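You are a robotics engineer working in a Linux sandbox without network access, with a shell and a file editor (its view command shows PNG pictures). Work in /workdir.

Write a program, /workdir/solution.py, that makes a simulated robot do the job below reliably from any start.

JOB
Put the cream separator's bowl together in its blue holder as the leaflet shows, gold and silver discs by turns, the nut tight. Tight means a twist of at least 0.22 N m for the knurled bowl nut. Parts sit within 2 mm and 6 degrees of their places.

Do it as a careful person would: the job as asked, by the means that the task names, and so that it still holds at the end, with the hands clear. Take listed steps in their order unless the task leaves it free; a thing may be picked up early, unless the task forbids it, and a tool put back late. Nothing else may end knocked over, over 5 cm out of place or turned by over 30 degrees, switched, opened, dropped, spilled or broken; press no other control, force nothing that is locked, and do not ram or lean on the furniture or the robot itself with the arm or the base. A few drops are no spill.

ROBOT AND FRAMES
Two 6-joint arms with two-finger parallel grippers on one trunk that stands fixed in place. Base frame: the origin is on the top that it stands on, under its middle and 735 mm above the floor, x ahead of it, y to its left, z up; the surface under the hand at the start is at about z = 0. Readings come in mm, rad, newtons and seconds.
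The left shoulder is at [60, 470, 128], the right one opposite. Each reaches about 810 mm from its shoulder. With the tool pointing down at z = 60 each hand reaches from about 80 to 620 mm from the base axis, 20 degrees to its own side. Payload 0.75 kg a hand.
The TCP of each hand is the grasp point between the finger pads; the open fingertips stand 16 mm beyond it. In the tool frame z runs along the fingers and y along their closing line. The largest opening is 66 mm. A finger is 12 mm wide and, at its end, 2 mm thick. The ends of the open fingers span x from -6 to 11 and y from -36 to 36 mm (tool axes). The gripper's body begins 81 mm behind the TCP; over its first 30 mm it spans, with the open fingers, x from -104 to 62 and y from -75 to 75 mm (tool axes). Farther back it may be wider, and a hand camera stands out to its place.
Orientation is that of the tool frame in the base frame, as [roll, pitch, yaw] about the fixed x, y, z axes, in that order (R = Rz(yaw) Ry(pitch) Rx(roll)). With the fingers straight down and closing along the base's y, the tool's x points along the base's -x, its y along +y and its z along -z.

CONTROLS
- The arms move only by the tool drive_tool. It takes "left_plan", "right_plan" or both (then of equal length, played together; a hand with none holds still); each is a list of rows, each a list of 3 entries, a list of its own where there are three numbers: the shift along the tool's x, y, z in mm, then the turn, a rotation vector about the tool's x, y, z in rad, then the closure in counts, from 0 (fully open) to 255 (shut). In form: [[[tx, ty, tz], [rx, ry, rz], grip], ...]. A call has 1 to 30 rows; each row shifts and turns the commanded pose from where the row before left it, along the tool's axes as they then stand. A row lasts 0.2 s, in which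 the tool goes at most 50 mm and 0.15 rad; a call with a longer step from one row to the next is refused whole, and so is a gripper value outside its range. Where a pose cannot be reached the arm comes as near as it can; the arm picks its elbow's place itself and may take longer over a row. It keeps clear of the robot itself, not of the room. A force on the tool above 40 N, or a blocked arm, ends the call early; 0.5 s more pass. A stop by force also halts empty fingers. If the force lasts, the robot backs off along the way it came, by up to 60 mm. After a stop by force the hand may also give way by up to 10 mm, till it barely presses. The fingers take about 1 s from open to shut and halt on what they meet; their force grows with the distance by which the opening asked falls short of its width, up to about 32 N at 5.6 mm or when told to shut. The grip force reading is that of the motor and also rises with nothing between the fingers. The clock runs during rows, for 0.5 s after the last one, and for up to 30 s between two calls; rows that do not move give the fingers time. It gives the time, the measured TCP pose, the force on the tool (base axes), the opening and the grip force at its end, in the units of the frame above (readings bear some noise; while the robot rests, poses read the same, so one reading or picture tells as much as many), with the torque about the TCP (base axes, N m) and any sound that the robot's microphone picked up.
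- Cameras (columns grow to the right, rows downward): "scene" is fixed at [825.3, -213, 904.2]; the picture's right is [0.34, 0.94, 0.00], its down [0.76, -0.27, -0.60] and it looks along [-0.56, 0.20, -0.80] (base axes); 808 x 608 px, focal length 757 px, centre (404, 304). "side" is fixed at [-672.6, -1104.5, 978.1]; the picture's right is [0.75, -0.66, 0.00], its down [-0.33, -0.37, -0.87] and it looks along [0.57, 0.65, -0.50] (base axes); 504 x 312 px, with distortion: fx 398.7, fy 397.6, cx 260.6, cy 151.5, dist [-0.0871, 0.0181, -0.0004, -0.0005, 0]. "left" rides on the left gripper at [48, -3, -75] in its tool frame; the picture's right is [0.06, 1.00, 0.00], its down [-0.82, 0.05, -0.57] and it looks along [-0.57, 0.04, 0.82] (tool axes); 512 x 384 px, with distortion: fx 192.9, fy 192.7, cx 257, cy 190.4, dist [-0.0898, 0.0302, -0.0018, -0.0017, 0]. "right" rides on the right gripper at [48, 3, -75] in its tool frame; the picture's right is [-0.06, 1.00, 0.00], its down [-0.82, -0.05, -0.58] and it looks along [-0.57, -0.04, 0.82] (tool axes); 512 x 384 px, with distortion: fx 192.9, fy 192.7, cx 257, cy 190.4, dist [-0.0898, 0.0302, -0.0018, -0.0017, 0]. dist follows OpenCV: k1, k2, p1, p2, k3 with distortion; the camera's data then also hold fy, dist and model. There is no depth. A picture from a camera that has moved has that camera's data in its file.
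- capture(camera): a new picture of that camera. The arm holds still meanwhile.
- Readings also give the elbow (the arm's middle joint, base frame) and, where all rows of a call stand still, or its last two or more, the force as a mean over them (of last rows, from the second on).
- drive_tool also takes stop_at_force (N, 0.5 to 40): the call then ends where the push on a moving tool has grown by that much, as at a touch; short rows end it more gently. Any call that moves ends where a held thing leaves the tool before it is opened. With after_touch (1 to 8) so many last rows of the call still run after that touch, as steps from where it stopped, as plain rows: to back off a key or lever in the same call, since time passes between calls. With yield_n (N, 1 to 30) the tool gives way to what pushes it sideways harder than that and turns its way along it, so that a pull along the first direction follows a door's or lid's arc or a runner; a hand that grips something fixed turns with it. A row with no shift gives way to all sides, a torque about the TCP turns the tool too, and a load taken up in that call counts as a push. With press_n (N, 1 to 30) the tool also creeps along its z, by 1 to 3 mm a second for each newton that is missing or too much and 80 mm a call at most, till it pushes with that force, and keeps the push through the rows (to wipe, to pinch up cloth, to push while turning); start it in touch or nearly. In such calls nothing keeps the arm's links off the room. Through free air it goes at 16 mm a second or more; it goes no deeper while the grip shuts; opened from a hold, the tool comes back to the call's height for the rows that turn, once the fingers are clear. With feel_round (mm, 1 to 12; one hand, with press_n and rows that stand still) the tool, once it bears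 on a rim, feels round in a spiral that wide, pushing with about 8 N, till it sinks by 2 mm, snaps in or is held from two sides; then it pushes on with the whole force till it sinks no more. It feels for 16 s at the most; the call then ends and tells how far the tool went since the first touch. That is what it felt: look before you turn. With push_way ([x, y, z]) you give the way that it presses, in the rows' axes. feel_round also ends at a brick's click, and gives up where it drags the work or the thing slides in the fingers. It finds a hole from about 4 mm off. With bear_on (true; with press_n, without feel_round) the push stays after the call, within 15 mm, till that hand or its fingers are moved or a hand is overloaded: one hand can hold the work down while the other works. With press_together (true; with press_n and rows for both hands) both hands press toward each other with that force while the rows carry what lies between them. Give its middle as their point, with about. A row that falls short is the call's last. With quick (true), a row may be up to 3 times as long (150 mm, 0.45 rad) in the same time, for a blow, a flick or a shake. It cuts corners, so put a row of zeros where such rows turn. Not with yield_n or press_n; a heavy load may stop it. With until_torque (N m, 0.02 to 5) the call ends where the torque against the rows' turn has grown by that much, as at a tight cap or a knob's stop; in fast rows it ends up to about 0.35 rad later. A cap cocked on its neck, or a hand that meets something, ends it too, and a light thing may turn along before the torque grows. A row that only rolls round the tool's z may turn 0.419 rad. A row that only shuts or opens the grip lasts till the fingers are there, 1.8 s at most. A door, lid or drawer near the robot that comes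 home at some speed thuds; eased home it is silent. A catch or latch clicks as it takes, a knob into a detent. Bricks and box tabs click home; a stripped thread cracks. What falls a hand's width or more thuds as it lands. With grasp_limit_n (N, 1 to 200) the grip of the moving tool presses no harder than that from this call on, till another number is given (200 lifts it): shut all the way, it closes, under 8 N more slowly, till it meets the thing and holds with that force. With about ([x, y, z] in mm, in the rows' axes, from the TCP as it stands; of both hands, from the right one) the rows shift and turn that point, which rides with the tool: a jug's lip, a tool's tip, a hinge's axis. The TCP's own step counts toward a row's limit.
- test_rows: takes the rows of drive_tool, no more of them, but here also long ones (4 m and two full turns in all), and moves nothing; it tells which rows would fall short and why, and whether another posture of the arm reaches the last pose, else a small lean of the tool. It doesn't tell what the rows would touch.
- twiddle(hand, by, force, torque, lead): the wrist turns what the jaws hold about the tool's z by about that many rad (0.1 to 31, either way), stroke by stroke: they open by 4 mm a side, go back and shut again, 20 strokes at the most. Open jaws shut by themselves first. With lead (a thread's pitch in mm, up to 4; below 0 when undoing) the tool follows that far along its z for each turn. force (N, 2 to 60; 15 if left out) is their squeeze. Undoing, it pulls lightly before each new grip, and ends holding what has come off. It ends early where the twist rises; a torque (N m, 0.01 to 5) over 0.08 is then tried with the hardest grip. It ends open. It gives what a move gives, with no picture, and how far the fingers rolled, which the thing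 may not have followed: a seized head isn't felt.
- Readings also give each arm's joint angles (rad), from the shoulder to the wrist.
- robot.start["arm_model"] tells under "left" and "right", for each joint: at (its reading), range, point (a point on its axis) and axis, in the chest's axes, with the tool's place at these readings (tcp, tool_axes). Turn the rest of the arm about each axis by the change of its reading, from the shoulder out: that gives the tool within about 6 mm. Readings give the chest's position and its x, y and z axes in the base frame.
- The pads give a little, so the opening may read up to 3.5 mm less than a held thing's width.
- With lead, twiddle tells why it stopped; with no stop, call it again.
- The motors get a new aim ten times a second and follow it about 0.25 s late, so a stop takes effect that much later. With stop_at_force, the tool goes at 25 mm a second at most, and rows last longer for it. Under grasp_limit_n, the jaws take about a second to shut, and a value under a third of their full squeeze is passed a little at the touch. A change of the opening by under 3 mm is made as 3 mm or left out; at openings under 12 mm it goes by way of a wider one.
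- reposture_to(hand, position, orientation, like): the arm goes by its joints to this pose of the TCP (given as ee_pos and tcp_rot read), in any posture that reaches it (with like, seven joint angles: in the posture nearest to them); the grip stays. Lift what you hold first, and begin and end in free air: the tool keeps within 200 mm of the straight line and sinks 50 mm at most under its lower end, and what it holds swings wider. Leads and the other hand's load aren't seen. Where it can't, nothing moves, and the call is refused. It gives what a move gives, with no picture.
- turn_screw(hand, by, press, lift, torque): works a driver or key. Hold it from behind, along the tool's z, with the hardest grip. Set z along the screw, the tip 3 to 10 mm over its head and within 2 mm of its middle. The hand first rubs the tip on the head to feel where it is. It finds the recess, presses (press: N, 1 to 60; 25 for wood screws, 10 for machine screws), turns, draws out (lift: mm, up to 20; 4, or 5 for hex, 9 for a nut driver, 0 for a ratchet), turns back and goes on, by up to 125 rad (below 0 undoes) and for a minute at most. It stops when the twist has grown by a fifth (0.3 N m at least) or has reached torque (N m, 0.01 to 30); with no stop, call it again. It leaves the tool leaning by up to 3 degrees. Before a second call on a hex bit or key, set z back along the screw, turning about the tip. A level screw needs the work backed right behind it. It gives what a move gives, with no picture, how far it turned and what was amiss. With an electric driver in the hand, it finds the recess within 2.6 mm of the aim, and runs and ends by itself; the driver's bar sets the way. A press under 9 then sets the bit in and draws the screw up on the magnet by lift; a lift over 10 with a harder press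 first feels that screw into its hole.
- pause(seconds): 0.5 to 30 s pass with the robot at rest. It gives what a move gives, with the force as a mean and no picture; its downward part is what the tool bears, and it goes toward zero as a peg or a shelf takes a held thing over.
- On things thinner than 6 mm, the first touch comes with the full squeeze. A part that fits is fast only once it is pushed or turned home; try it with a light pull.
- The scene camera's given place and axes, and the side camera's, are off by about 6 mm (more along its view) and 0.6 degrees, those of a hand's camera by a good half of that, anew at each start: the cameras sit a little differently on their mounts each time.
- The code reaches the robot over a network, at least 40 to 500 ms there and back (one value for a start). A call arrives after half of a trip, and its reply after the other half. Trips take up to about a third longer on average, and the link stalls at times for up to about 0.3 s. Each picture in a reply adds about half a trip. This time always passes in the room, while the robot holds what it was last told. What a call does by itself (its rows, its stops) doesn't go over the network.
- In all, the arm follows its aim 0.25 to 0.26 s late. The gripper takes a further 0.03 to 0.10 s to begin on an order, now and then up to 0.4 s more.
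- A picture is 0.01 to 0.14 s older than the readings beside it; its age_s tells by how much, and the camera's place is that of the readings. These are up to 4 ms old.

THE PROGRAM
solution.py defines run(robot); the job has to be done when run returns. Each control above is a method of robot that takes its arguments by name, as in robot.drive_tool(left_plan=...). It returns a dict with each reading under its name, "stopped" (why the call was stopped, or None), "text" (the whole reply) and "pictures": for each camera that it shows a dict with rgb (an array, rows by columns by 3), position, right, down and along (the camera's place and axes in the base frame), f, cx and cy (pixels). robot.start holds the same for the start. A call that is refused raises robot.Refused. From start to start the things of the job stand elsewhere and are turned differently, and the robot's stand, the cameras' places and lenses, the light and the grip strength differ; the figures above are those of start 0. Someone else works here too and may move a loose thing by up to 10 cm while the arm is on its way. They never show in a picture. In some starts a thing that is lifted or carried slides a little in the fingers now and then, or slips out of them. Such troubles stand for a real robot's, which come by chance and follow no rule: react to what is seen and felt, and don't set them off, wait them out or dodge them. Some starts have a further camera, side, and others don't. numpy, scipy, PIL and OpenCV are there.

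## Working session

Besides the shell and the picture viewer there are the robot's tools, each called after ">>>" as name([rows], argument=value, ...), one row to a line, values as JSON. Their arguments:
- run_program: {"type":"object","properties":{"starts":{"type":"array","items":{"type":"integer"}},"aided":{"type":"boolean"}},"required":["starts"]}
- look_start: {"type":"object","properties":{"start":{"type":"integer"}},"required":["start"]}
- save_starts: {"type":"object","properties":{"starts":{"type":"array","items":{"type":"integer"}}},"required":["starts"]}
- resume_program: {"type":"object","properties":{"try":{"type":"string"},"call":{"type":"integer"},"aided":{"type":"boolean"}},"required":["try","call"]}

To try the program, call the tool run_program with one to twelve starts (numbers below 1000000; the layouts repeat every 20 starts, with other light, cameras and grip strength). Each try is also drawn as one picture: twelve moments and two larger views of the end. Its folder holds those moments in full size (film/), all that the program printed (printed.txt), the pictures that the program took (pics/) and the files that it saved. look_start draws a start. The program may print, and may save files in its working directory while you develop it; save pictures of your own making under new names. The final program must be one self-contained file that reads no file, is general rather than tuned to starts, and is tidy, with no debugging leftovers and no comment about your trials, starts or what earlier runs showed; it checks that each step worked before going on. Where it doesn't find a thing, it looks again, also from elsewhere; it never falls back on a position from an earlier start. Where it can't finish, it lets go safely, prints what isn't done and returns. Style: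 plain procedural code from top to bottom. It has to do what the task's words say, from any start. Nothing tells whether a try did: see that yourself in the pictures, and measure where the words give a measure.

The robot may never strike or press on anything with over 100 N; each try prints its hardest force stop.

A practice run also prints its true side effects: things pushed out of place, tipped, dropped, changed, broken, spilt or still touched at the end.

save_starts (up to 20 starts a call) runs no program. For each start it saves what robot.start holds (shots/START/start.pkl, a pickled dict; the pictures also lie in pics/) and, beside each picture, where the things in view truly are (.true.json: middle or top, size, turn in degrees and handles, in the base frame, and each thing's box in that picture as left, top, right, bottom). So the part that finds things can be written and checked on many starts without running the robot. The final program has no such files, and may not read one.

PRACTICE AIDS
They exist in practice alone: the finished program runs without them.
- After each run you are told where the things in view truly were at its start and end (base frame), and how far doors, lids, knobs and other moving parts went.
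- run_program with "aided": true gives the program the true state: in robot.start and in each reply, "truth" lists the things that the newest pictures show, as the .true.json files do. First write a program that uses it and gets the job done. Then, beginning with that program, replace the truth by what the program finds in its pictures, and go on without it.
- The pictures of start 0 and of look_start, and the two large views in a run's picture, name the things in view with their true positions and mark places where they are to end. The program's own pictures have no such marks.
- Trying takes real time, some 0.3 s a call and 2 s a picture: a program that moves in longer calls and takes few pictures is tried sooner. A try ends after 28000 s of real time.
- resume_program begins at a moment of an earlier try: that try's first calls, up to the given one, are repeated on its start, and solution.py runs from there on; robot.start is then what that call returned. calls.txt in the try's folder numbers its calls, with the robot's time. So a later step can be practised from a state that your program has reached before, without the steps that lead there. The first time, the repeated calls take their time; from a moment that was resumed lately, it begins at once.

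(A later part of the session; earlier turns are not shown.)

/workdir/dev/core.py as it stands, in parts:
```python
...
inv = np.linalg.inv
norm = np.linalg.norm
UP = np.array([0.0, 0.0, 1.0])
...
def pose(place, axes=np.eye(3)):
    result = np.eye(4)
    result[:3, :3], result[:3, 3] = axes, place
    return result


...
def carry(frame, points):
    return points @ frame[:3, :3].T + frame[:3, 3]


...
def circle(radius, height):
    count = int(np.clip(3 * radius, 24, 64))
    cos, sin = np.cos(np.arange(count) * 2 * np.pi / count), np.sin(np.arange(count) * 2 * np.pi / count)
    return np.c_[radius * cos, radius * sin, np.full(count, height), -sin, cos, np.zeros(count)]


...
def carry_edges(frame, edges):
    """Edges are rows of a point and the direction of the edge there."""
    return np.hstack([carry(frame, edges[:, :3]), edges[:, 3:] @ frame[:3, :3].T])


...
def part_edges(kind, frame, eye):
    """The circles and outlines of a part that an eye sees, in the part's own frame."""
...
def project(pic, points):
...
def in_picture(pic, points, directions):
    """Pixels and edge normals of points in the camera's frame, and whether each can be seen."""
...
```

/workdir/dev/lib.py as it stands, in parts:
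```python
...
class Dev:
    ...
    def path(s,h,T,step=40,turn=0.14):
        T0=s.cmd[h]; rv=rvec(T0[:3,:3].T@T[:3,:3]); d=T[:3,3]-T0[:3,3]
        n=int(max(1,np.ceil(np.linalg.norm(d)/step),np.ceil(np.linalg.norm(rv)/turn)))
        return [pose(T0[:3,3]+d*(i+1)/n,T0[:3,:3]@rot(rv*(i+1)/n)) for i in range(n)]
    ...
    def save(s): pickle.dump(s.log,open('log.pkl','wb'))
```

```bash
cd /workdir; cat dev/parts/b_vision.py
```

```text
# ---------------------------------------------------------------- edges of the models

def line(a, b, spacing):
    a, b = np.asarray(a, float), np.asarray(b, float)
    count = max(1, round(norm(b - a) / spacing))
    along = (np.arange(count)[:, None] + 0.5) / count
    return np.hstack([a + along * (b - a), np.tile((b - a) / norm(b - a), (count, 1))])


def circle(radius, height):
    count = int(np.clip(3 * radius, 24, 64))
    cos, sin = np.cos(np.arange(count) * 2 * np.pi / count), np.sin(np.arange(count) * 2 * np.pi / count)
    return np.c_[radius * cos, radius * sin, np.full(count, height), -sin, cos, np.zeros(count)]


def rectangle(half_x, half_y, height, spacing):
    corners = [(half_x, half_y, height), (-half_x, half_y, height), (-half_x, -half_y, height),
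               (half_x, -half_y, height)]
    return np.vstack([line(corners[k - 1], corners[k], spacing) for k in range(4)])


def carry_edges(frame, edges):
    """Edges are rows of a point and the direction of the edge there."""
    return np.hstack([carry(frame, edges[:, :3]), edges[:, 3:] @ frame[:3, :3].T])


def block_hides(block, points, eye):
    corner = np.array(block) - 0.05
    way = eye - points + 1e-9
    low, high = (corner * [-1, -1, 0] - points) / way, (corner - points) / way
    enter, leave = np.minimum(low, high).max(1), np.maximum(low, high).min(1)
    return (leave > enter) & (leave > 0) & (enter < 1)


def part_hides(kind, frame, points, eye):
    profile = PROFILES[kind]
    points, eye = carry(inv(frame), points), carry(inv(frame), eye)
    length = norm(eye - points, axis=1)
    way = (eye - points) / length[:, None]
    hidden = np.zeros(len(points), bool)
    for (r0, z0), (r1, z1) in zip(profile, profile[1:] + profile[:1]):
        if z0 == z1:
            t = (z0 - points[:, 2]) / (way[:, 2] + 1e-12)
            radius = norm(points[:, :2] + t[:, None] * way[:, :2], axis=1)
            hidden |= (t > 0.3) & (t < length) & (radius > min(r0, r1)) & (radius < max(r0, r1))
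        elif r0 or r1:
            slope = (r1 - r0) / (z1 - z0)
            radius, widening = r0 + slope * (points[:, 2] - z0), slope * way[:, 2]
            a = (way[:, :2] ** 2).sum(1) - widening ** 2 + 1e-12
            b = (points[:, :2] * way[:, :2]).sum(1) - radius * widening
            square = b * b - a * ((points[:, :2] ** 2).sum(1) - radius ** 2)
            for sign in (-1, 1):
                t = (sign * np.sqrt(np.maximum(square, 0)) - b) / a
                z = points[:, 2] + t * way[:, 2]
                hidden |= (square > 0) & (t > 0.3) & (t < length) & (z > min(z0, z1)) & (z < max(z0, z1))
    return hidden


def part_edges(kind, frame, eye):
    """The circles and outlines of a part that an eye sees, in the part's own frame."""
    profile = PROFILES[kind]
    edges = [circle(*profile[k]) for k in CREASES[kind]]
    x, y, z = carry(inv(frame), eye)
    for (r0, z0), (r1, z1) in zip(profile, profile[1:]):
        cos = (r0 + (r1 - r0) * (z - z0) / (z1 - z0)) / max(np.hypot(x, y), 1e-6) if z1 - z0 > 4 else 1
        if abs(cos) < 1:
            for angle in np.arctan2(y, x) + np.arccos(cos) * np.array([-1, 1]):
                out = np.array([np.cos(angle), np.sin(angle), 0])
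                edges.append(line(r0 * out + z0 * UP, r1 * out + z1 * UP, 2.5))
    edges = np.vstack(edges)
    return edges[~part_hides(kind, np.eye(4), edges[:, :3], np.array([x, y, z]))]


def unhidden(edges, frame, eye, things):
    """Leaves out the edges that lie behind the holder or behind one of the things."""
    points = carry(frame, edges[:, :3])
    hidden = np.zeros(len(points), bool)
    for block in HOLDER_BLOCKS:
        hidden |= block_hides(block, points, eye)
    for kind, place in things:
        near = norm(np.cross(place[:3, 3] + 40 * place[:3, 2] - eye, points - eye), axis=1) < 80 * norm(points - eye, axis=1)
        hidden[near] |= part_hides(kind, place, points[near], eye)
    return edges[~hidden]


def board_edges(eye, landmarks, things):
    edges = [rectangle(*outline, 3.0) for outline in HOLDER_OUTLINES]
    edges.append(rectangle(*BOARD_HALF, BOARD_TOP, 8.0) + np.r_[BOARD_MIDDLE, 0, 0, 0, 0])
    edges += [carry_edges(frame, part_edges(kind, frame, eye)[::2]) for kind, frame in landmarks]
    return unhidden(np.vstack(edges), np.eye(4), eye, landmarks + things)


def finger_points(points, width, side):
    return (points + [0, width / 2, 0]) * [1, side, 1]


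def finger_edges(width):
    edges = []
    for side in (-1, 1):
        a, b, c, d = finger_points(FINGER, width, side)
        edges += [line(0.85 * a + 0.15 * b, 0.15 * a + 0.85 * b, 0.9), line(0.97 * b + 0.03 * c, c, 2.0),
                  line(0.94 * a + 0.06 * d, d, 1.8)]
    return np.vstack(edges)


# ---------------------------------------------------------------- fitting models to pictures

def project(pic, points):
    depth = np.maximum(points[..., 2], 1.0)
    x, y = np.clip(points[..., 0] / depth, -4, 4), np.clip(points[..., 1] / depth, -4, 4)
    k1, k2, p1, p2, k3 = pic.get("dist", np.zeros(5))
    r2 = x * x + y * y
    scale = 1 + r2 * (k1 + r2 * (k2 + r2 * k3))
    return np.stack([pic["f"] * (x * scale + 2 * p1 * x * y + p2 * (r2 + 2 * x * x)) + pic["cx"],
                     pic.get("fy", pic["f"]) * (y * scale + p1 * (r2 + 2 * y * y) + 2 * p2 * x * y) + pic["cy"]], -1)


def on_plane(pic, pixels, height):
    """Where the rays through these pixels meet a level plane."""
    lens = np.array([[pic["f"], 0, pic["cx"]], [0, pic.get("fy", pic["f"]), pic["cy"]], [0, 0, 1]])
    flat = cv2.undistortPoints(np.array(pixels, float).reshape(-1, 1, 2), lens,
                               np.array(pic.get("dist", np.zeros(5)), float)).reshape(-1, 2)
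    rays = np.c_[flat, np.ones(len(flat))] @ pic["pose"][:3, :3].T
    eye = pic["pose"][:3, 3]
    return eye + rays * ((height - eye[2]) / np.minimum(rays[:, 2:], -1e-3))


def in_picture(pic, points, directions):
    """Pixels and edge normals of points in the camera's frame, and whether each can be seen."""
    pixels = project(pic, points)
    along = project(pic, points + 0.1 * directions) - pixels
    along /= norm(along, axis=-1, keepdims=True) + 1e-12
    rows, columns = pic["clear"].shape
    clear = pic["clear"][np.clip(pixels[..., 1] + 0.5, 0, rows - 1).astype(int),
                         np.clip(pixels[..., 0] + 0.5, 0, columns - 1).astype(int)]
    return pixels, np.stack([-along[..., 1], along[..., 0]], -1), clear & (points[..., 2] > 10)


def prepare(pic, frame, outlines=()):
    """A picture with its camera's pose, ready for fitting; outlines are pixels to be left out."""
    covered = np.zeros(pic["rgb"].shape[:2], np.uint8)
    for outline in outlines:
        cv2.fillPoly(covered, [np.clip(outline, -4000, 4000).round().astype(np.int32)], 1)
    covered[[0, -1]] = covered[:, [0, -1]] = 1
    tones = 0.5 * pic["rgb"].astype(np.float32) + 45 * np.log(pic["rgb"].astype(np.float32) + 30)
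    return dict(pic, pose=frame, clear=cv2.dilate(covered, np.ones((7, 7), np.uint8)) == 0,
                tones=cv2.GaussianBlur(tones, (0, 0), 0.7), maps={})


def sample(image, pixels):
    grid = pixels.reshape(len(pixels), -1, 2).astype(np.float32)
    values = cv2.remap(image, grid[..., 0], grid[..., 1], cv2.INTER_CUBIC, borderMode=cv2.BORDER_REPLICATE)
    return values.reshape(pixels.shape[:-1] + (3,))


def edge_maps(pic, blur):
    """How clearly each pixel lies on an edge, for each of eight directions of the normal."""
    if blur not in pic["maps"]:
        smooth = cv2.GaussianBlur(pic["tones"], (0, 0), 0.8)
        gx, gy = cv2.Sobel(smooth, cv2.CV_32F, 1, 0) / 8, cv2.Sobel(smooth, cv2.CV_32F, 0, 1) / 8
        slope = [norm(gx * np.cos(a) + gy * np.sin(a), axis=2) for a in np.arange(8) * np.pi / 8]
        maps = [np.clip((slope[k] - slope[k - 4]) / 7, 0, 1) for k in range(8)]
        pic["maps"][blur] = np.stack([cv2.GaussianBlur(m, (0, 0), blur) for m in maps])
    return pic["maps"][blur]


def scan(pic, edges, shifts, blur):
    """For each shift of the edges: their summed match with the picture, and how many are in view."""
    maps, view = edge_maps(pic, blur), inv(pic["pose"])
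    edges = carry_edges(view, edges).astype(np.float32)
    totals, counts = [], []
    for chunk in np.array_split(shifts @ view[:3, :3].T, 1 + len(shifts) * len(edges) // 200000):
        pixels, normals, clear = in_picture(pic, edges[:, :3] + chunk[:, None].astype(np.float32), edges[:, 3:])
        sector = np.round(np.arctan2(normals[..., 1], normals[..., 0]) * 8 / np.pi).astype(int) % 8
        cell = np.where(clear[..., None], pixels + 0.5, 0).astype(int)
        totals.append((maps[sector, cell[..., 1], cell[..., 0]] * clear).sum(1))
        counts.append(clear.sum(1))
    return np.concatenate(totals), np.concatenate(counts)


def nearest_edges(pic, pixels, normals, reach):
    """How far along each normal the picture has an edge, and how clear that edge is."""
    steps = np.arange(-reach - 1, reach + 1.01, 0.5)
    rays = pixels[:, None] + steps[:, None] * normals[:, None]
    tones = sum(sample(pic["tones"], rays + side * normals[:, None, ::-1] * [1, -1]) for side in (-1, 0, 1)) / 3
    slope, steps = norm(tones[:, 2:] - tones[:, :-2], axis=2), steps[1:-1]
    peak = (slope[:, 1:-1] >= slope[:, :-2]) & (slope[:, 1:-1] > slope[:, 2:])
    merit = peak * np.minimum(slope[:, 1:-1], 20) * np.exp(-(steps[1:-1] / reach) ** 2)
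    best, rows = merit.argmax(1) + 1, np.arange(len(pixels))
    before, top, after = slope[rows, best - 1], slope[rows, best], slope[rows, best + 1]
    offset = steps[best] + np.clip(0.25 * (before - after) / np.minimum(before - 2 * top + after, -1e-6), -0.5, 0.5)
    return offset, np.clip((top - 3) / 8, 0, 1) * peak.any(1)


def fit(pics, edges_seen, placed, start, reaches=(4, 3, 2, 2, 1.5, 1.5)):
    """Fits the pose placed(u) of a model to pictures; u is expected to be about 0 +- 1.

    Gives u, the information that the pictures hold about it, the share of the model's edges in view
    that were found, and their number.
    """
    u = np.array(start, float)
    for reach in reaches:
        frame, rows, offsets, trust = placed(u), [], [], []
        for pic in pics:
            edges = edges_seen(frame, pic["pose"][:3, 3])
            view = inv(pic["pose"])
            pixels, normals, clear = in_picture(pic, *np.hsplit(carry_edges(view @ frame, edges), 2))
            if clear.any():
                points, normals = edges[clear, :3], normals[clear]
                offset, clarity = nearest_edges(pic, pixels[clear], normals, reach)
                rows.append(slopes(lambda v: (project(pic, carry(view @ placed(v), points)) * normals).sum(1), u)[1])
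                offsets.append(offset)
                trust.append(clarity)
        if not rows:
            return u, np.zeros((len(u), len(u))), 0.0, 0
        rows, offsets, trust, step = np.vstack(rows), np.concatenate(offsets), np.concatenate(trust), 0 * u
        for _ in range(5):
            weights = trust / (1 + ((offsets - rows @ step) / (0.25 * reach)) ** 2) / (0.5 * reach) ** 2
            information = rows.T @ (weights[:, None] * rows)
            step = np.linalg.solve(information + np.eye(len(u)), rows.T @ (weights * offsets) - u)
        u = u + step
    return u, information, np.mean(trust * (np.abs(offsets - rows @ step) < 0.8)), len(offsets)


def grid(*axes):
    return np.stack(np.meshgrid(*axes, indexing="ij"), -1).reshape(-1, len(axes))


def span(half, step):
    count = int(half / step)
    return step * np.arange(-count, count + 1)


# ---------------------------------------------------------------- calibration

def locate_fingers(arm, pics):
    """Finds where the hand camera sits relative to the fingers, which it has in view."""
    pics = [prepare(pic, np.eye(4)) for pic in pics]
    edges, spread = finger_edges(arm["width"]), ARM_SPREAD[12:]
    shifts = grid(span(8, 1), span(8, 1), span(14, 2))
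    seen = carry_edges(inv(arm["mount"]), edges)
    best = shifts[np.argmax(sum(scan(pic, seen, -shifts, 1.0)[0] for pic in pics))]
    u, _, support, _ = fit(pics, lambda frame, eye: edges, lambda v: inv(arm["mount"] @ twist(v * spread)),
                           np.r_[best, 0, 0, 0] / spread)
    if support < 0.6:
        raise Trouble(f"the {arm['name']} fingers were not found in their camera")
    arm["lens"] = arm["mount"] @ twist(u * spread)


def calibrate(arm):
    """Fits the arm's errors to all the camera poses that were measured on the board."""
    errors = arm["errors"]
    for _ in range(3):
        information, pull = np.eye(len(errors)), -errors
        for q, camera, root in arm["sights"]:
            miss, rows = slopes(lambda e: root @ twist_of(inv(camera) @ camera_at(arm, q, e)), errors)
            weight = 1 / (1 + miss @ miss / 30)
            information, pull = information + weight * rows.T @ rows, pull - weight * rows.T @ miss
        errors = errors + np.linalg.solve(information, pull)
    arm["errors"], arm["doubt"] = errors, inv(information)


def find_camera(arm, pic, landmarks, things):
    """Measures the camera's pose on the board and the holder. Gives None if they do not show well."""
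    guess = pic["pose"]
    _, rows = slopes(lambda e: twist_of(inv(guess) @ camera_at(arm, arm["q"], e)), arm["errors"])
    root = np.linalg.cholesky(rows @ arm["doubt"] @ rows.T + np.diag(2 * SIGHT_SPREAD) ** 2)
    edges = board_edges(guess[:3, 3], landmarks, things)

    def placed(u):
        return guess @ inv(twist(root @ u)) @ inv(guess)

    starts, reaches = [np.zeros(6)], (3, 2, 1.5, 1.5)
    if norm(root[:3]) + 200 * norm(root[3:]) > 4:
        shifts = np.c_[grid(span(3 * norm(root[:3]) / 2 + 10, 3), span(3 * norm(root[:3]) / 2 + 10, 3)), np.zeros(1).repeat(len(span(3 * norm(root[:3]) / 2 + 10, 3)) ** 2)]
        tries = []
        for u in np.random.default_rng(0).normal(size=(24, 6)):
            totals, counts = scan(pic, carry_edges(placed(u), edges[::4]), shifts, 2.0)
            scores = totals / (counts + 20)
            moved = pose(shifts[scores.argmax()]) @ placed(u)
            tries.append((scores.max(), np.linalg.solve(root, twist_of(inv(guess) @ inv(moved) @ guess))))
        starts = [u for _, u in sorted(tries, key=lambda t: -t[0])[:4]]
        reaches = (8, 6, 4, 3, 2, 2, 1.5, 1.5)
    u, information, support, count = max((fit([pic], lambda frame, eye: edges, placed, u, reaches) for u in starts),
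                                         key=lambda result: result[2])
    if support < 0.5 or count < 60:
        return None
    scatter = root @ inv(information / 4 + 1e-3 * np.eye(6)) @ root.T + np.diag(SIGHT_SPREAD) ** 2
    return guess @ twist(root @ u), np.linalg.cholesky(inv(scatter)).T, support, count
```

```bash
cd /workdir; cat dev/t1.py; cat dev/vis.py; cat dev/lib.py; cat dev/mont.py
```

```text
import sys,pickle,time; sys.path.insert(0,'/workdir/dev')
from core import *
np.set_printoptions(precision=2,suppress=True,linewidth=200)
def outl(arm,pic): return [project(pic,carry(inv(arm['lens']),finger_points(FINGER_OUTLINE,arm['width'],s))) for s in(-1,1)]
def calib_run(run,verbose=False):
    L=pickle.load(open(f'/workdir/runs/{run}/log.pkl','rb'));st=L[0]['r']
    H=np.array([t for t in st['truth'] if 'holder' in t['name']][0]['centre'])*[1,1,0]
    lm=[('disc',pose(p)) for p in PEGS[:-1]];out=[]
    for h in('left','right'):
        arm=make_arm(st,h);arm['stand']=pose(-H+[12,-15,0]);locate_fingers(arm,[st['pictures'][h]])
        V=[]
        for e in L:
            if e['kind']!='pic' or e['c']!=h or e['tag']=='finger':continue
            t=time.time();take_readings(arm,e['r']);arm['q']=inverse(arm,given_camera(e['pic'])@inv(arm['mount']),arm['q'])
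            pic=prepare(e['pic'],camera_at(arm,arm['q'],arm['errors']),outl(arm,e['pic']))
            r=find_camera(arm,pic,lm,[])
            if r:
                arm['sights'].append((arm['q'],r[0],r[1]));calibrate(arm)
                if verbose:print(h,e['tag'],'%.2f %d'%r[2:],twist_of(inv(pic['pose'])@r[0])*[1,1,1,200,200,200],'%.1fs'%(time.time()-t))
            elif verbose:print(h,e['tag'],None)
            V.append((e,pic,arm['q']))
        for e,pic,q in V: pic['pose']=camera_at(arm,q,arm['errors']);out.append((e,pic))
        print(run,h,len(arm['sights']),len(V),(arm['errors']*ARM_SPREAD)[12:15],twist_of(inv(arm['mount'])@arm['lens'])[:3],np.median([np.abs(twist_of(inv(c)@camera_at(arm,q,arm['errors']))*[1,1,1,200,200,200]) for q,c,_ in arm['sights']],0))
    return H,st,out
if __name__=='__main__':
    R={}
    for run in('004_start17','004_start9'): R[run]=calib_run(run,run=='004_start17')
    pickle.dump(R,open('/workdir/dev/t1.pkl','wb'))
from lib import *
from PIL import Image
from scipy import ndimage as ndi
def box_edges(lo,hi,sp=3.):
    P=[];D=[]
    lo=np.array(lo,float);hi=np.array(hi,float)
    for a in range(3):
        b,c=(a+1)%3,(a+2)%3
        n=max(1,int(round((hi[a]-lo[a])/sp)))
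        t=lo[a]+(hi[a]-lo[a])*(np.arange(n)+.5)/n
        for u in (lo[b],hi[b]):
            for v in (lo[c],hi[c]):
                p=np.zeros((n,3));p[:,a]=t;p[:,b]=u;p[:,c]=v
                P.append(p);D.append(np.tile(np.eye(3)[a],(n,1)))
    return np.vstack(P),np.vstack(D)
def box_hides(lo,hi,P,eye):
    d=eye-P; d=d+1e-9
    t0=(np.array(lo)+0.05-P)/d;t1=(np.array(hi)-0.05-P)/d
    a=np.minimum(t0,t1).max(1);b=np.maximum(t0,t1).min(1)
    return (b>a)&(b>0)&(a<1)
def lathe_edges(prof,eye,n=48,sp=3.,skip=()):
    a=np.arange(n)*2*np.pi/n;c,s=np.cos(a),np.sin(a)
    P=[];D=[];I=[]
    for k,(r,z) in enumerate(prof):
        if r>0 and k not in skip:
            P.append(np.c_[r*c,r*s,np.full(n,z)]);D.append(np.c_[-s,c,0*c]);I+= [k]*n
    rho=np.hypot(*eye[:2]);phi=np.arctan2(eye[1],eye[0])
    for k,((r0,z0),(r1,z1)) in enumerate(zip(prof,prof[1:])):
        if z1-z0<2.5 or r0<=0: continue
        cs=(r0+(r1-r0)*(eye[2]-z0)/(z1-z0))/rho
        if abs(cs)>=1: continue
        m=max(1,int((z1-z0)/sp));t=(np.arange(m)+.5)/m
        for sg in (-1,1):
            b=phi+sg*np.arccos(cs);u=np.array([np.cos(b),np.sin(b),0])
            A=r0*u+[0,0,z0];B=r1*u+[0,0,z1]
            P.append(A+t[:,None]*(B-A));D.append(np.tile((B-A)/np.linalg.norm(B-A),(m,1)));I+=[100+k]*m
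    return np.vstack(P),np.vstack(D),np.array(I)
def lathe_hides(prof,P,eye):
    d=eye-P;L=np.linalg.norm(d,axis=1);d=d/L[:,None]
    hid=np.zeros(len(P),bool)
    for (r0,z0),(r1,z1) in zip(prof,list(prof[1:])+[prof[0]]):
        if r0==0 and r1==0: continue
        if abs(z1-z0)<1e-6:
            t=(z0-P[:,2])/(d[:,2]+1e-12);r=np.hypot(*(P[:,:2]+t[:,None]*d[:,:2]).T)
            hid|=(t>0.3)&(t<L)&(r>min(r0,r1))&(r<max(r0,r1))
            continue
        k=(r1-r0)/(z1-z0);ra=r0+k*(P[:,2]-z0);rb=k*d[:,2]
        A=d[:,0]**2+d[:,1]**2-rb**2+1e-12;B=P[:,0]*d[:,0]+P[:,1]*d[:,1]-ra*rb;C=P[:,0]**2+P[:,1]**2-ra**2
        q=B*B-A*C;sq=np.sqrt(np.maximum(q,0))
        for t in ((-B-sq)/A,(-B+sq)/A):
            z=P[:,2]+t*d[:,2]
            hid|=(q>0)&(t>0.3)&(t<L)&(z>min(z0,z1))&(z<max(z0,z1))
    return hid
def prep(pic):
    if 'img' not in pic: pic['img']=cv2.GaussianBlur(pic['rgb'].astype(np.float32),(0,0),0.7)
    return pic['img']
def sample(img,uv):
    s=uv.shape[:-1];m=uv.reshape(-1,s[-1] if len(s)>1 else 1,2).astype(np.float32)
    return cv2.remap(img,m[...,0],m[...,1],cv2.INTER_CUBIC,borderMode=cv2.BORDER_REPLICATE).reshape(s+img.shape[2:])
def to_px(pic,C,P,D):
    W=inv(C);X=xf(W,P);uv=project(pic,X);t=project(pic,xf(W,P+0.1*D))-uv
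    t/=np.linalg.norm(t,axis=1)[:,None]+1e-12
    h,w=pic['rgb'].shape[:2]
    ok=(X[:,2]>10)&(np.hypot(X[:,0],X[:,1])<1.9*X[:,2])&(uv[:,0]>3)&(uv[:,0]<w-4)&(uv[:,1]>3)&(uv[:,1]<h-4)
    if 'mask' in pic:
        ij=np.clip(np.round(uv).astype(int),0,[w-1,h-1]);ok&=~pic['mask'][ij[:,1],ij[:,0]]
    return uv,np.c_[-t[:,1],t[:,0]],ok
def find_edges(pic,uv,n,reach):
    s=np.arange(-reach-1,reach+1.01,0.5)
    t=np.c_[n[:,1],-n[:,0]]
    v=sum(sample(prep(pic),uv[:,None]+s[None,:,None]*n[:,None]+o*t[:,None]) for o in (-1,0,1))/3
    g=np.linalg.norm(v[:,2:]-v[:,:-2],axis=2);s=s[1:-1]
    pk=(g[:,1:-1]>=g[:,:-2])&(g[:,1:-1]>g[:,2:])
    sc=np.where(pk,np.minimum(g[:,1:-1],25)*np.exp(-0.5*(s[1:-1]/(0.7*reach))**2),0)
    j=sc.argmax(1)+1;i=np.arange(len(uv))
    a,b,c=g[i,j-1],g[i,j],g[i,j+1]
    off=s[j]+0.25*(a-c)/np.minimum(a-2*b+c,-1e-6)
    return off,np.where(sc.max(1)>0,b,0)
def draw(pic,C,P,D,scale=3,img=None,col=(255,0,0)):
    if img is None: img=cv2.resize(pic['rgb'],None,fx=scale,fy=scale,interpolation=cv2.INTER_CUBIC)
    uv,n,ok=to_px(pic,C,P,D)
    for u in uv[ok]: cv2.circle(img,tuple(np.round((u+.5)*scale-.5).astype(int)),1,col,-1)
    return img
def dark_mask(pic):
    g=prep(pic).max(2)<62
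    g=ndi.binary_opening(g,iterations=2)
    l,n=ndi.label(g);k=np.unique(np.r_[l[200:300,5],l[200:300,-6],l[190,130:170],l[190,350:400]]);m=np.isin(l,k[k>0])
    m=np.maximum.accumulate(m,axis=0)
    return ndi.binary_dilation(m,iterations=4)
def show(ims,cols=2,out='/workdir/dev/v.png'):
    h=max(i.shape[0] for i in ims);w=max(i.shape[1] for i in ims);rows=(len(ims)+cols-1)//cols
    W=np.zeros((rows*h,cols*w,3),np.uint8)
    for k,i in enumerate(ims): W[(k//cols)*h:(k//cols)*h+i.shape[0],(k%cols)*w:(k%cols)*w+i.shape[1]]=i
    Image.fromarray(W).save(out)
def ortho(pic,C,cx,cy,z,half,res,grid=10):
    n=int(2*half*res);g=(np.arange(n)+.5)/res-half
    X,Y=np.meshgrid(cx-g,cy-g,indexing='ij')
    uv=project(pic,xf(inv(C),np.stack([X,Y,np.full_like(X,z)],-1))).astype(np.float32)
    im=cv2.remap(pic['rgb'],uv[...,0],uv[...,1],cv2.INTER_CUBIC)
    for v in np.arange(-half//grid*grid,half,grid):
        for u in np.arange(-half//grid*grid,half,grid):
            cv2.circle(im,(int((half-u)*res),int((half-v)*res)),2 if (u or v) else 4,(255,0,0),-1)
    return im
def open_mask(h):
    m=np.zeros((384,512),np.uint8)
    for poly in ([(0,182),(60,178),(200,138),(208,180),(140,384),(0,384)],[(512,182),(452,178),(312,138),(304,180),(372,384),(512,384)]):
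        cv2.fillPoly(m,[np.array(poly)],1)
    return m>0
import numpy as np, pickle, cv2, json
from scipy.spatial.transform import Rotation as Rot
np.set_printoptions(precision=2, suppress=True, linewidth=200)
J=[0,1,3,4,5,6]
DOWN=np.diag([-1.,1.,-1.])
def rot(v): return cv2.Rodrigues(np.asarray(v,float))[0]
def rvec(R): return Rot.from_matrix(R).as_rotvec()
def rz(a): return rot([0,0,a])
def ry(a): return rot([0,a,0])
def rx(a): return rot([a,0,0])
def pose(p,R=np.eye(3)):
    T=np.eye(4); T[:3,:3]=R; T[:3,3]=p; return T
inv=np.linalg.inv
def reading(r,h): return pose(r[h+'_ee_pos'],Rot.from_euler('xyz',r[h+'_tcp_rot']).as_matrix())
def make_arm(st,h):
    m=st['arm_model'][h]; c=np.array([0,0,128.])
    ax=np.array(m['axis'])[J]; ax/=np.linalg.norm(ax,axis=1)[:,None]
    u,_,vt=np.linalg.svd(np.array(m['tool_axes']).T)
    return dict(at=np.array(m['at'])[J],axis=ax,point=np.array(m['point'])[J]+c,range=np.array(m['range'])[J],home=pose(np.array(m['tcp'])+c,u@vt))
def fk(a,q,jac=False):
    T=np.eye(4); ax=[];pt=[]
    for k in range(6):
        ax.append(T[:3,:3]@a['axis'][k]); pt.append(T[:3,:3]@a['point'][k]+T[:3,3])
        R=rot(a['axis'][k]*(q[k]-a['at'][k]))
        T=T@pose(a['point'][k]-R@a['point'][k],R)
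    T=T@a['home']
    if not jac: return T
    ax=np.array(ax);pt=np.array(pt)
    return T,np.vstack([np.cross(ax,T[:3,3]-pt).T,ax.T]),ax,pt
def ik(a,T,q):
    q=np.array(q,float)
    for i in range(60):
        F,Jm,_,_=fk(a,q,True)
        e=np.r_[T[:3,3]-F[:3,3],200*rvec(T[:3,:3]@F[:3,:3].T)]
        if np.abs(e).max()<1e-3: return q
        Jm[3:]*=200
        d=np.linalg.solve(Jm.T@Jm+1.0*np.eye(6),Jm.T@e)
        q+=d*min(1,0.3/np.abs(d).max())
    return None
def joints(r,h): return np.array(r[h+'_joint angles'])[J]
def okq(a,q): return q is not None and (q>a['range'][:,0]+0.02).all() and (q<a['range'][:,1]-0.02).all() and q[2]>0.4
SH={'left':np.array([60,470.]),'right':np.array([60,-470.])}
def az(h,p): return np.arctan2(p[1]-SH[h][1],p[0]-SH[h][0])
def tool(p,yaw,tilt,spin=0): return pose(p,rz(yaw)@ry(-tilt)@DOWN@rz(spin))
def campose(pic):
    u,_,vt=np.linalg.svd(np.array([pic['right'],pic['down'],pic['along']]).T)
    return pose(pic['position'],u@vt)
def project(pic,P):
    x=P[...,0]/P[...,2]; y=P[...,1]/P[...,2]
    k1,k2,p1,p2,k3=pic.get('dist',np.zeros(5))
    r2=x*x+y*y; s=1+r2*(k1+r2*(k2+r2*k3))
    return np.stack([pic['f']*(x*s+2*p1*x*y+p2*(r2+2*x*x))+pic['cx'],pic.get('fy',pic['f'])*(y*s+p1*(r2+2*y*y)+2*p2*x*y)+pic['cy']],-1)
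def rays(pic,uv):
    K=np.array([[pic['f'],0,pic['cx']],[0,pic.get('fy',pic['f']),pic['cy']],[0,0,1]])
    u=cv2.undistortPointsIter(np.asarray(uv,float).reshape(-1,1,2),K,np.asarray(pic.get('dist',np.zeros(5)),float),None,None,(3,40,1e-9)).reshape(-1,2)
    return np.c_[u,np.ones(len(u))]
def xf(T,P): return P@T[:3,:3].T+T[:3,3]

class Dev:
    def __init__(s,robot):
        s.robot=robot; s.last=robot.start; s.log=[]; st=robot.start
        s.arm={h:make_arm(st,h) for h in SH}
        s.cmd={h:reading(st,h) for h in SH}
        s.q={h:joints(st,h) for h in SH}
        s.grip={h:0 for h in SH}
        s.log.append(dict(kind='start',r=st))
    def path(s,h,T,step=40,turn=0.14):
        T0=s.cmd[h]; rv=rvec(T0[:3,:3].T@T[:3,:3]); d=T[:3,3]-T0[:3,3]
        n=int(max(1,np.ceil(np.linalg.norm(d)/step),np.ceil(np.linalg.norm(rv)/turn)))
        return [pose(T0[:3,3]+d*(i+1)/n,T0[:3,:3]@rot(rv*(i+1)/n)) for i in range(n)]
    def jpath(s,h,q,step=40,turn=0.13):
        q0=s.q[h]; n=1
        while True:
            P=[fk(s.arm[h],q0+(q-q0)*i/n) for i in range(n+1)]
            D=[inv(a)@b for a,b in zip(P,P[1:])]
            if all(np.linalg.norm(x[:3,3])<step and np.linalg.norm(rvec(x[:3,:3]))<turn for x in D): return P[1:]
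            n+=1
    def play(s,h,P,still=1,tag=None,quiet=False,**kw):
        q=s.q[h]
        for T in P:
            q=ik(s.arm[h],T,q)
            if not okq(s.arm[h],q): print('unreachable',h,T[:3,3],q); return None
        rows=[];T0=s.cmd[h]
        for T in P:
            D=inv(T0)@T; T0=T
            rows.append([D[:3,3].tolist(),rvec(D[:3,:3]).tolist(),s.grip[h]])
        rows+=[[[0,0,0],[0,0,0],s.grip[h]]]*still
        while rows:
            r=s.robot.drive_tool(**{h+'_plan':rows[:30]},**kw); rows=rows[30:]
            if r['stopped']: break
        s.last=r; s.cmd[h]=P[-1]; s.q[h]=q
        M=reading(r,h)
        if r['stopped']:
            print('STOP',r['stopped']); s.cmd[h]=M; s.q[h]=ik(s.arm[h],M,joints(r,h))
        s.log.append(dict(kind='move',h=h,path=P,qc=q,r=r,tag=tag))
        if not quiet: print(h,tag,P[-1][:3,3],'err',M[:3,3]-P[-1][:3,3],'dq',1000*(ik(s.arm[h],M,joints(r,h))-q).round(4),r[h+'_ft_force'],r[h+'_width'])
        return r
    def go(s,h,T,step=40,**kw): return s.play(h,s.path(h,T,step),**kw)
    def snap(s,c,tag=None):
        r=s.robot.capture(camera=c)
        s.log.append(dict(kind='pic',c=c,pic=r['pictures'][c],r=s.last,truth=r.get('truth'),tag=tag)); return r
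    def save(s): pickle.dump(s.log,open('log.pkl','wb'))
import sys
from PIL import Image, ImageDraw
def mont(files, out, cols=3, scale=1.0, rot=0, crop=None):
    ims=[]
    for f in files:
        im=Image.open(f).convert('RGB')
        if crop: im=im.crop(crop)
        if rot: im=im.rotate(rot,expand=True)
        im=im.resize((int(im.width*scale),int(im.height*scale)),Image.LANCZOS)
        ImageDraw.Draw(im).text((3,3),f.split('/')[-1],fill=(255,255,0))
        ims.append(im)
    w=max(i.width for i in ims); h=max(i.height for i in ims)
    rows=(len(ims)+cols-1)//cols
    W=Image.new('RGB',(cols*w,rows*h))
    for k,im in enumerate(ims): W.paste(im,((k%cols)*w,(k//cols)*h))
    W.save(out)
if __name__=='__main__':
    import argparse
    a=argparse.ArgumentParser(); a.add_argument('files',nargs='+'); a.add_argument('-o',default='/workdir/dev/v.png'); a.add_argument('-c',type=int,default=3); a.add_argument('-s',type=float,default=1); a.add_argument('-r',type=int,default=0); a.add_argument('--crop',type=int,nargs=4)
    x=a.parse_args(); mont(x.files,x.o,x.c,x.s,x.r,x.crop)
```

View /workdir/start0/pics/000_scene.png

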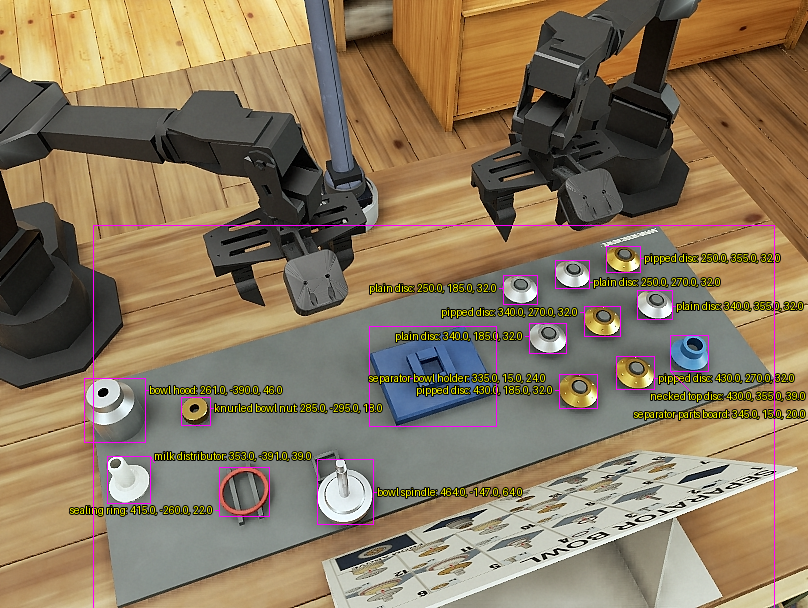

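```bash
cd /workdir/dev; python -c "
import pickle,numpy as np
np.set_printoptions(precision=1,suppress=True,linewidth=200)
R=pickle.load(open('t1.pkl','rb'))
for run,(H,st,V) in R.items():
    print(run,H)
    for t in st['truth']: print('  ',{k:v for k,v in t.items() if k!='box'}) if 'disc' not in t['name'] or 'top' in t['name'] else None
    print([(i,e['c'][0],e['tag']) for i,(e,p) in enumerate(V)])
"; ls /workdir/shots | head -30
```

```text
004_start17 [335. -35.   0.]
   {'name': 'bowl spindle', 'centre': [376.0, -216.0, 64.0], 'size': [66.0, 66.0, 109.0], 'yaw': 87.0, 'tilt': 0, 'foot_top_z': [9.0, 118.0]}
   {'name': 'sealing ring', 'centre': [415.0, -310.0, 22.0], 'size': [60.0, 60.0, 5.0], 'yaw': -90.0, 'tilt': 0, 'foot_top_z': [19.0, 24.0]}
   {'name': 'milk distributor', 'centre': [325.0, -440.0, 39.0], 'size': [48.0, 48.0, 60.0], 'yaw': 75.0, 'tilt': 0, 'foot_top_z': [9.0, 69.0]}
   {'name': 'necked top disc', 'centre': [430.0, 305.0, 39.0], 'size': [50.0, 50.0, 26.0], 'yaw': -90.0, 'tilt': 0, 'foot_top_z': [26.0, 52.0]}
   {'name': 'bowl hood', 'centre': [252.0, -174.0, 46.0], 'size': [61.0, 61.0, 74.0], 'yaw': 162.0, 'tilt': 0, 'foot_top_z': [9.0, 84.0]}
   {'name': 'knurled bowl nut', 'centre': [272.0, -310.0, 18.0], 'size': [34.0, 34.0, 17.0], 'yaw': 163.0, 'tilt': 0, 'foot_top_z': [9.0, 26.0]}
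   {'name': 'separator bowl holder', 'centre': [335.0, -35.0, 24.0], 'size': [140.0, 110.0, 30.0], 'yaw': -90.0, 'tilt': 0, 'foot_top_z': [9.0, 39.0]}
   {'name': 'separator parts board', 'centre': [345.0, -35.0, 20.0], 'size': [880.0, 300.0, 40.0], 'yaw': -90.0, 'tilt': 0, 'foot_top_z': [0.0, 40.0]}
[(0, 'l', 'cal'), (1, 'l', 'cal'), (2, 'l', 'cal'), (3, 'l', 'cal'), (4, 'l', 'cal'), (5, 'l', 'cal'), (6, 'l', 'discs'), (7, 'l', 'discs'), (8, 'l', 'discs'), (9, 'l', 'discs'), (10, 'l', 'discs'), (11, 'r', 'cal'), (12, 'r', 'cal'), (13, 'r', 'cal'), (14, 'r', 'cal'), (15, 'r', 'cal'), (16, 'r', 'cal'), (17, 'r', 'bowl spindle'), (18, 'r', 'bowl spindle'), (19, 'r', 'bowl spindle'), (20, 'r', 'bowl spindle'), (21, 'r', 'bowl spindle'), (22, 'r', 'bowl spindle'), (23, 'r', 'bowl spindle'), (24, 'r', 'sealing ring'), (25, 'r', 'sealing ring'), (26, 'r', 'sealing ring'), (27, 'r', 'sealing ring'), (28, 'r', 'sealing ring'), (29, 'r', 'milk distributor'), (30, 'r', 'milk distributor'), (31, 'r', 'milk distributor'), (32, 'r', 'milk distributor'), (33, 'r', 'milk distributor'), (34, 'r', 'bowl hood'), (35, 'r', 'bowl hood'), (36, 'r', 'bowl hood'), (37, 'r', 'bowl hood'), (38, 'r', 'bowl hood'), (39, 'r', 'knurled bowl nut'), (40, 'r', 'knurled bowl nut'), (41, 'r', 'knurled bowl nut'), (42, 'r', 'knurled bowl nut'), (43, 'r', 'knurled bowl nut')]
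004_start9 [335. -85.   0.]
   {'name': 'bowl spindle', 'centre': [441.0, -112.0, 64.0], 'size': [66.0, 66.0, 109.0], 'yaw': -79.0, 'tilt': 0, 'foot_top_z': [9.0, 118.0]}
   {'name': 'sealing ring', 'centre': [415.0, -360.0, 22.0], 'size': [60.0, 60.0, 5.0], 'yaw': -90.0, 'tilt': 0, 'foot_top_z': [19.0, 24.0]}
   {'name': 'milk distributor', 'centre': [319.0, -394.0, 39.0], 'size': [48.0, 48.0, 60.0], 'yaw': 75.0, 'tilt': 0, 'foot_top_z': [9.0, 69.0]}
   {'name': 'necked top disc', 'centre': [430.0, 255.0, 39.0], 'size': [50.0, 50.0, 26.0], 'yaw': -90.0, 'tilt': 0, 'foot_top_z': [26.0, 52.0]}
   {'name': 'bowl hood', 'centre': [207.0, -210.0, 46.0], 'size': [61.0, 61.0, 74.0], 'yaw': 31.0, 'tilt': 0, 'foot_top_z': [9.0, 84.0]}
   {'name': 'knurled bowl nut', 'centre': [220.0, -295.0, 18.0], 'size': [34.0, 34.0, 17.0], 'yaw': 74.0, 'tilt': 0, 'foot_top_z': [9.0, 26.0]}
   {'name': 'separator bowl holder', 'centre': [335.0, -85.0, 24.0], 'size': [140.0, 110.0, 30.0], 'yaw': -90.0, 'tilt': 0, 'foot_top_z': [9.0, 39.0]}
   {'name': 'separator parts board', 'centre': [345.0, -85.0, 20.0], 'size': [880.0, 300.0, 40.0], 'yaw': -90.0, 'tilt': 0, 'foot_top_z': [0.0, 40.0]}
[(0, 'l', 'cal'), (1, 'l', 'cal'), (2, 'l', 'cal'), (3, 'l', 'cal'), (4, 'l', 'cal'), (5, 'l', 'cal'), (6, 'l', 'discs'), (7, 'l', 'discs'), (8, 'l', 'discs'), (9, 'l', 'discs'), (10, 'l', 'discs'), (11, 'l', 'discs'), (12, 'r', 'cal'), (13, 'r', 'cal'), (14, 'r', 'cal'), (15, 'r', 'cal'), (16, 'r', 'cal'), (17, 'r', 'cal'), (18, 'r', 'bowl spindle'), (19, 'r', 'bowl spindle'), (20, 'r', 'bowl spindle'), (21, 'r', 'bowl spindle'), (22, 'r', 'bowl spindle'), (23, 'r', 'bowl spindle'), (24, 'r', 'bowl spindle'), (25, 'r', 'bowl spindle'), (26, 'r', 'sealing ring'), (27, 'r', 'sealing ring'), (28, 'r', 'sealing ring'),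 (29, 'r', 'sealing ring'), (30, 'r', 'sealing ring'), (31, 'r', 'milk distributor'), (32, 'r', 'milk distributor'), (33, 'r', 'milk distributor'), (34, 'r', 'milk distributor'), (35, 'r', 'milk distributor'), (36, 'r', 'bowl hood'), (37, 'r', 'bowl hood'), (38, 'r', 'bowl hood'), (39, 'r', 'bowl hood'), (40, 'r', 'bowl hood'), (41, 'r', 'knurled bowl nut'), (42, 'r', 'knurled bowl nut'), (43, 'r', 'knurled bowl nut'), (44, 'r', 'knurled bowl nut'), (45, 'r', 'knurled bowl nut')]
0
1
10
11
12
13
14
15
16
17
18
19
2
3
4
5
6
7
8
9
```

```bash
cd /workdir/dev; cat > pv.py <<'E'
import sys,pickle; sys.path.insert(0,'/workdir/dev')
from core import *
from PIL import Image
np.set_printoptions(precision=2,suppress=True,linewidth=200)
NAMES={'spindle':'bowl spindle','ring':'sealing ring','distributor':'milk distributor','hood':'bowl hood','nut':'knurled bowl nut','top disc':'necked top disc'}
def show(ims,cols=2,out='/workdir/dev/v.png'):
    h=max(i.shape[0] for i in ims);w=max(i.shape[1] for i in ims);rows=(len(ims)+cols-1)//cols
    W=np.zeros((rows*h,cols*w,3),np.uint8)
    for k,i in enumerate(ims): W[(k//cols)*h:(k//cols)*h+i.shape[0],(k%cols)*w:(k%cols)*w+i.shape[1]]=i
    Image.fromarray(W).save(out)
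def side_view(pic,base,half=40,z0=-5,z1=115,res=5,lines=True):
    # image on the vertical plane through the axis, facing the camera
    eye=pic['pose'][:3,3];d=eye-base;d[2]=0;d/=norm(d);r=np.cross(UP,d)
    u=np.arange(-half,half,1/res);z=np.arange(z1,z0,-1/res)
    P=base+u[None,:,None]*r+z[:,None,None]*UP
    uv=project(pic,carry(inv(pic['pose']),P)).astype(np.float32)
    im=cv2.remap(pic['rgb'],uv[...,0],uv[...,1],cv2.INTER_CUBIC)
    if lines:
        for zz in range(0,int(z1),10):
            for uu in range(-40,41,10): cv2.circle(im,(int((uu+half)*res),int((z1-zz)*res)),1,(255,0,0),-1)
    return im
def crop(pic,centre,size,n=400,edges=None,cols=None):
    c=carry(inv(pic['pose']),np.array(centre,float));px=project(pic,c);h=size*pic['f']/norm(c)*(norm(c)/c[2])**.7
    s=n/(2*h);M=np.array([[s,0,n/2-s*px[0]],[0,s,n/2-s*px[1]]])
    im=cv2.warpAffine(pic['rgb'],M,(n,n),flags=cv2.INTER_CUBIC)
    if edges is not None:
        for k,e in enumerate(edges):
            p,_,ok=in_picture(pic,*np.hsplit(carry_edges(inv(pic['pose']),e),2))
            for q in p[ok]: cv2.circle(im,tuple(np.round(M@np.r_[q,1]).astype(int)),1,[(255,0,0),(0,255,0),(0,255,255),(255,0,255)][k%4],-1)
    return im
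def base_of(st,H,kind):
    t=[t for t in st['truth'] if t['name']==NAMES[kind]][0]
    return np.r_[t['centre'][:2],t['foot_top_z'][0]]-H
E
python -c "
from pv import *
R=pickle.load(open('t1.pkl','rb'));H,st,V=R['004_start9']
b=base_of(st,H,'spindle')
ims=[crop(p,b+[0,0,45],65,400,[carry_edges(pose(b),part_edges('spindle',pose(b),p['pose'][:3,3]))]) for e,p in V if e['tag']=='bowl spindle']
show(ims,4)
print([(p['pose'][:3,3]-b).round() for e,p in V if e['tag']=='bowl spindle'])
"
```

```text
[array([-55., -30., 263.]), array([-52., -28., 223.]), array([-63.,  11., 222.]), array([-16., -48., 227.]), array([-72., -54., 178.]), array([-109.,  -88.,  171.]), array([-110.,  -86.,   98.]), array([-119.,  -90.,   56.])]
```

View /workdir/dev/v.png

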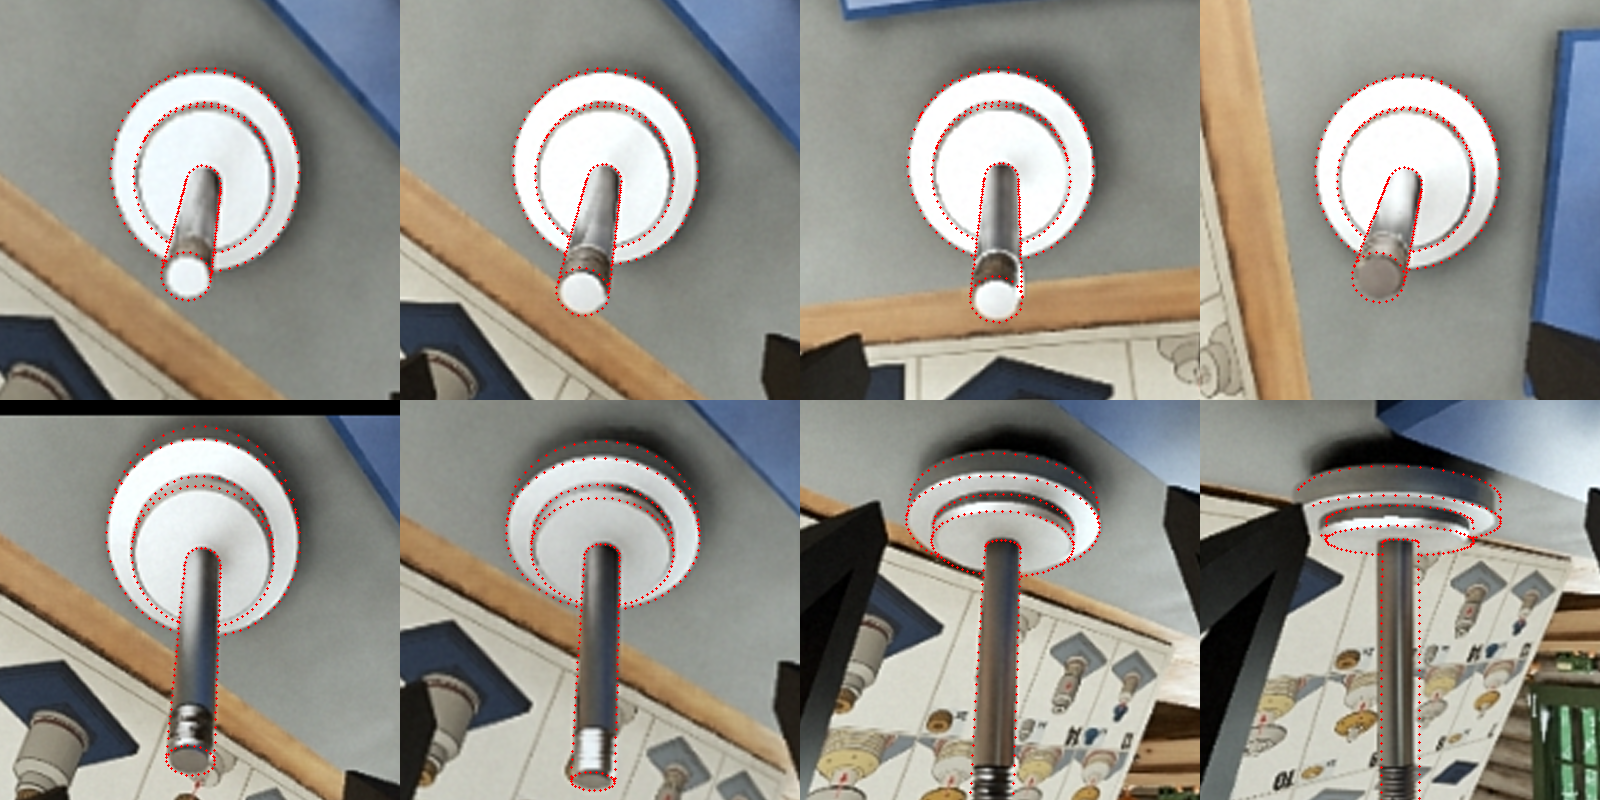

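```bash
cd /workdir/dev; python -c "
from pv import *
R=pickle.load(open('t1.pkl','rb'));H,st,V=R['004_start9']
ims=[]
for kind,zz,sz in (('distributor',28,45),('hood',36,55),('nut',8,26),('ring',2,42)):
  b=base_of(st,H,kind)
  ims+=[crop(p,b+[0,0,zz],sz,340) for e,p in V if e['tag']==NAMES[kind]]
  print([(p['pose'][:3,3]-b).round() for e,p in V if e['tag']==NAMES[kind]])
show(ims,5)
"
```

```text
[array([-56.,  -8., 264.]), array([-59.,  -8., 181.]), array([-52.,  32., 179.]), array([-36., -43., 181.]), array([-91., -20., 136.])]
[array([-36., -48., 263.]), array([-34., -44., 197.]), array([-58.,  -9., 195.]), array([  5., -52., 198.]), array([-51., -72., 151.])]
[array([-45., -36., 265.]), array([-44., -35., 138.]), array([-60.,   3., 137.]), array([ -7., -52., 139.]), array([-67., -58.,  94.])]
[array([-59.,  -6., 249.]), array([-62.,  -7., 124.]), array([-56.,  34., 123.]), array([-37., -41., 125.]), array([-91., -18.,  77.])]
```

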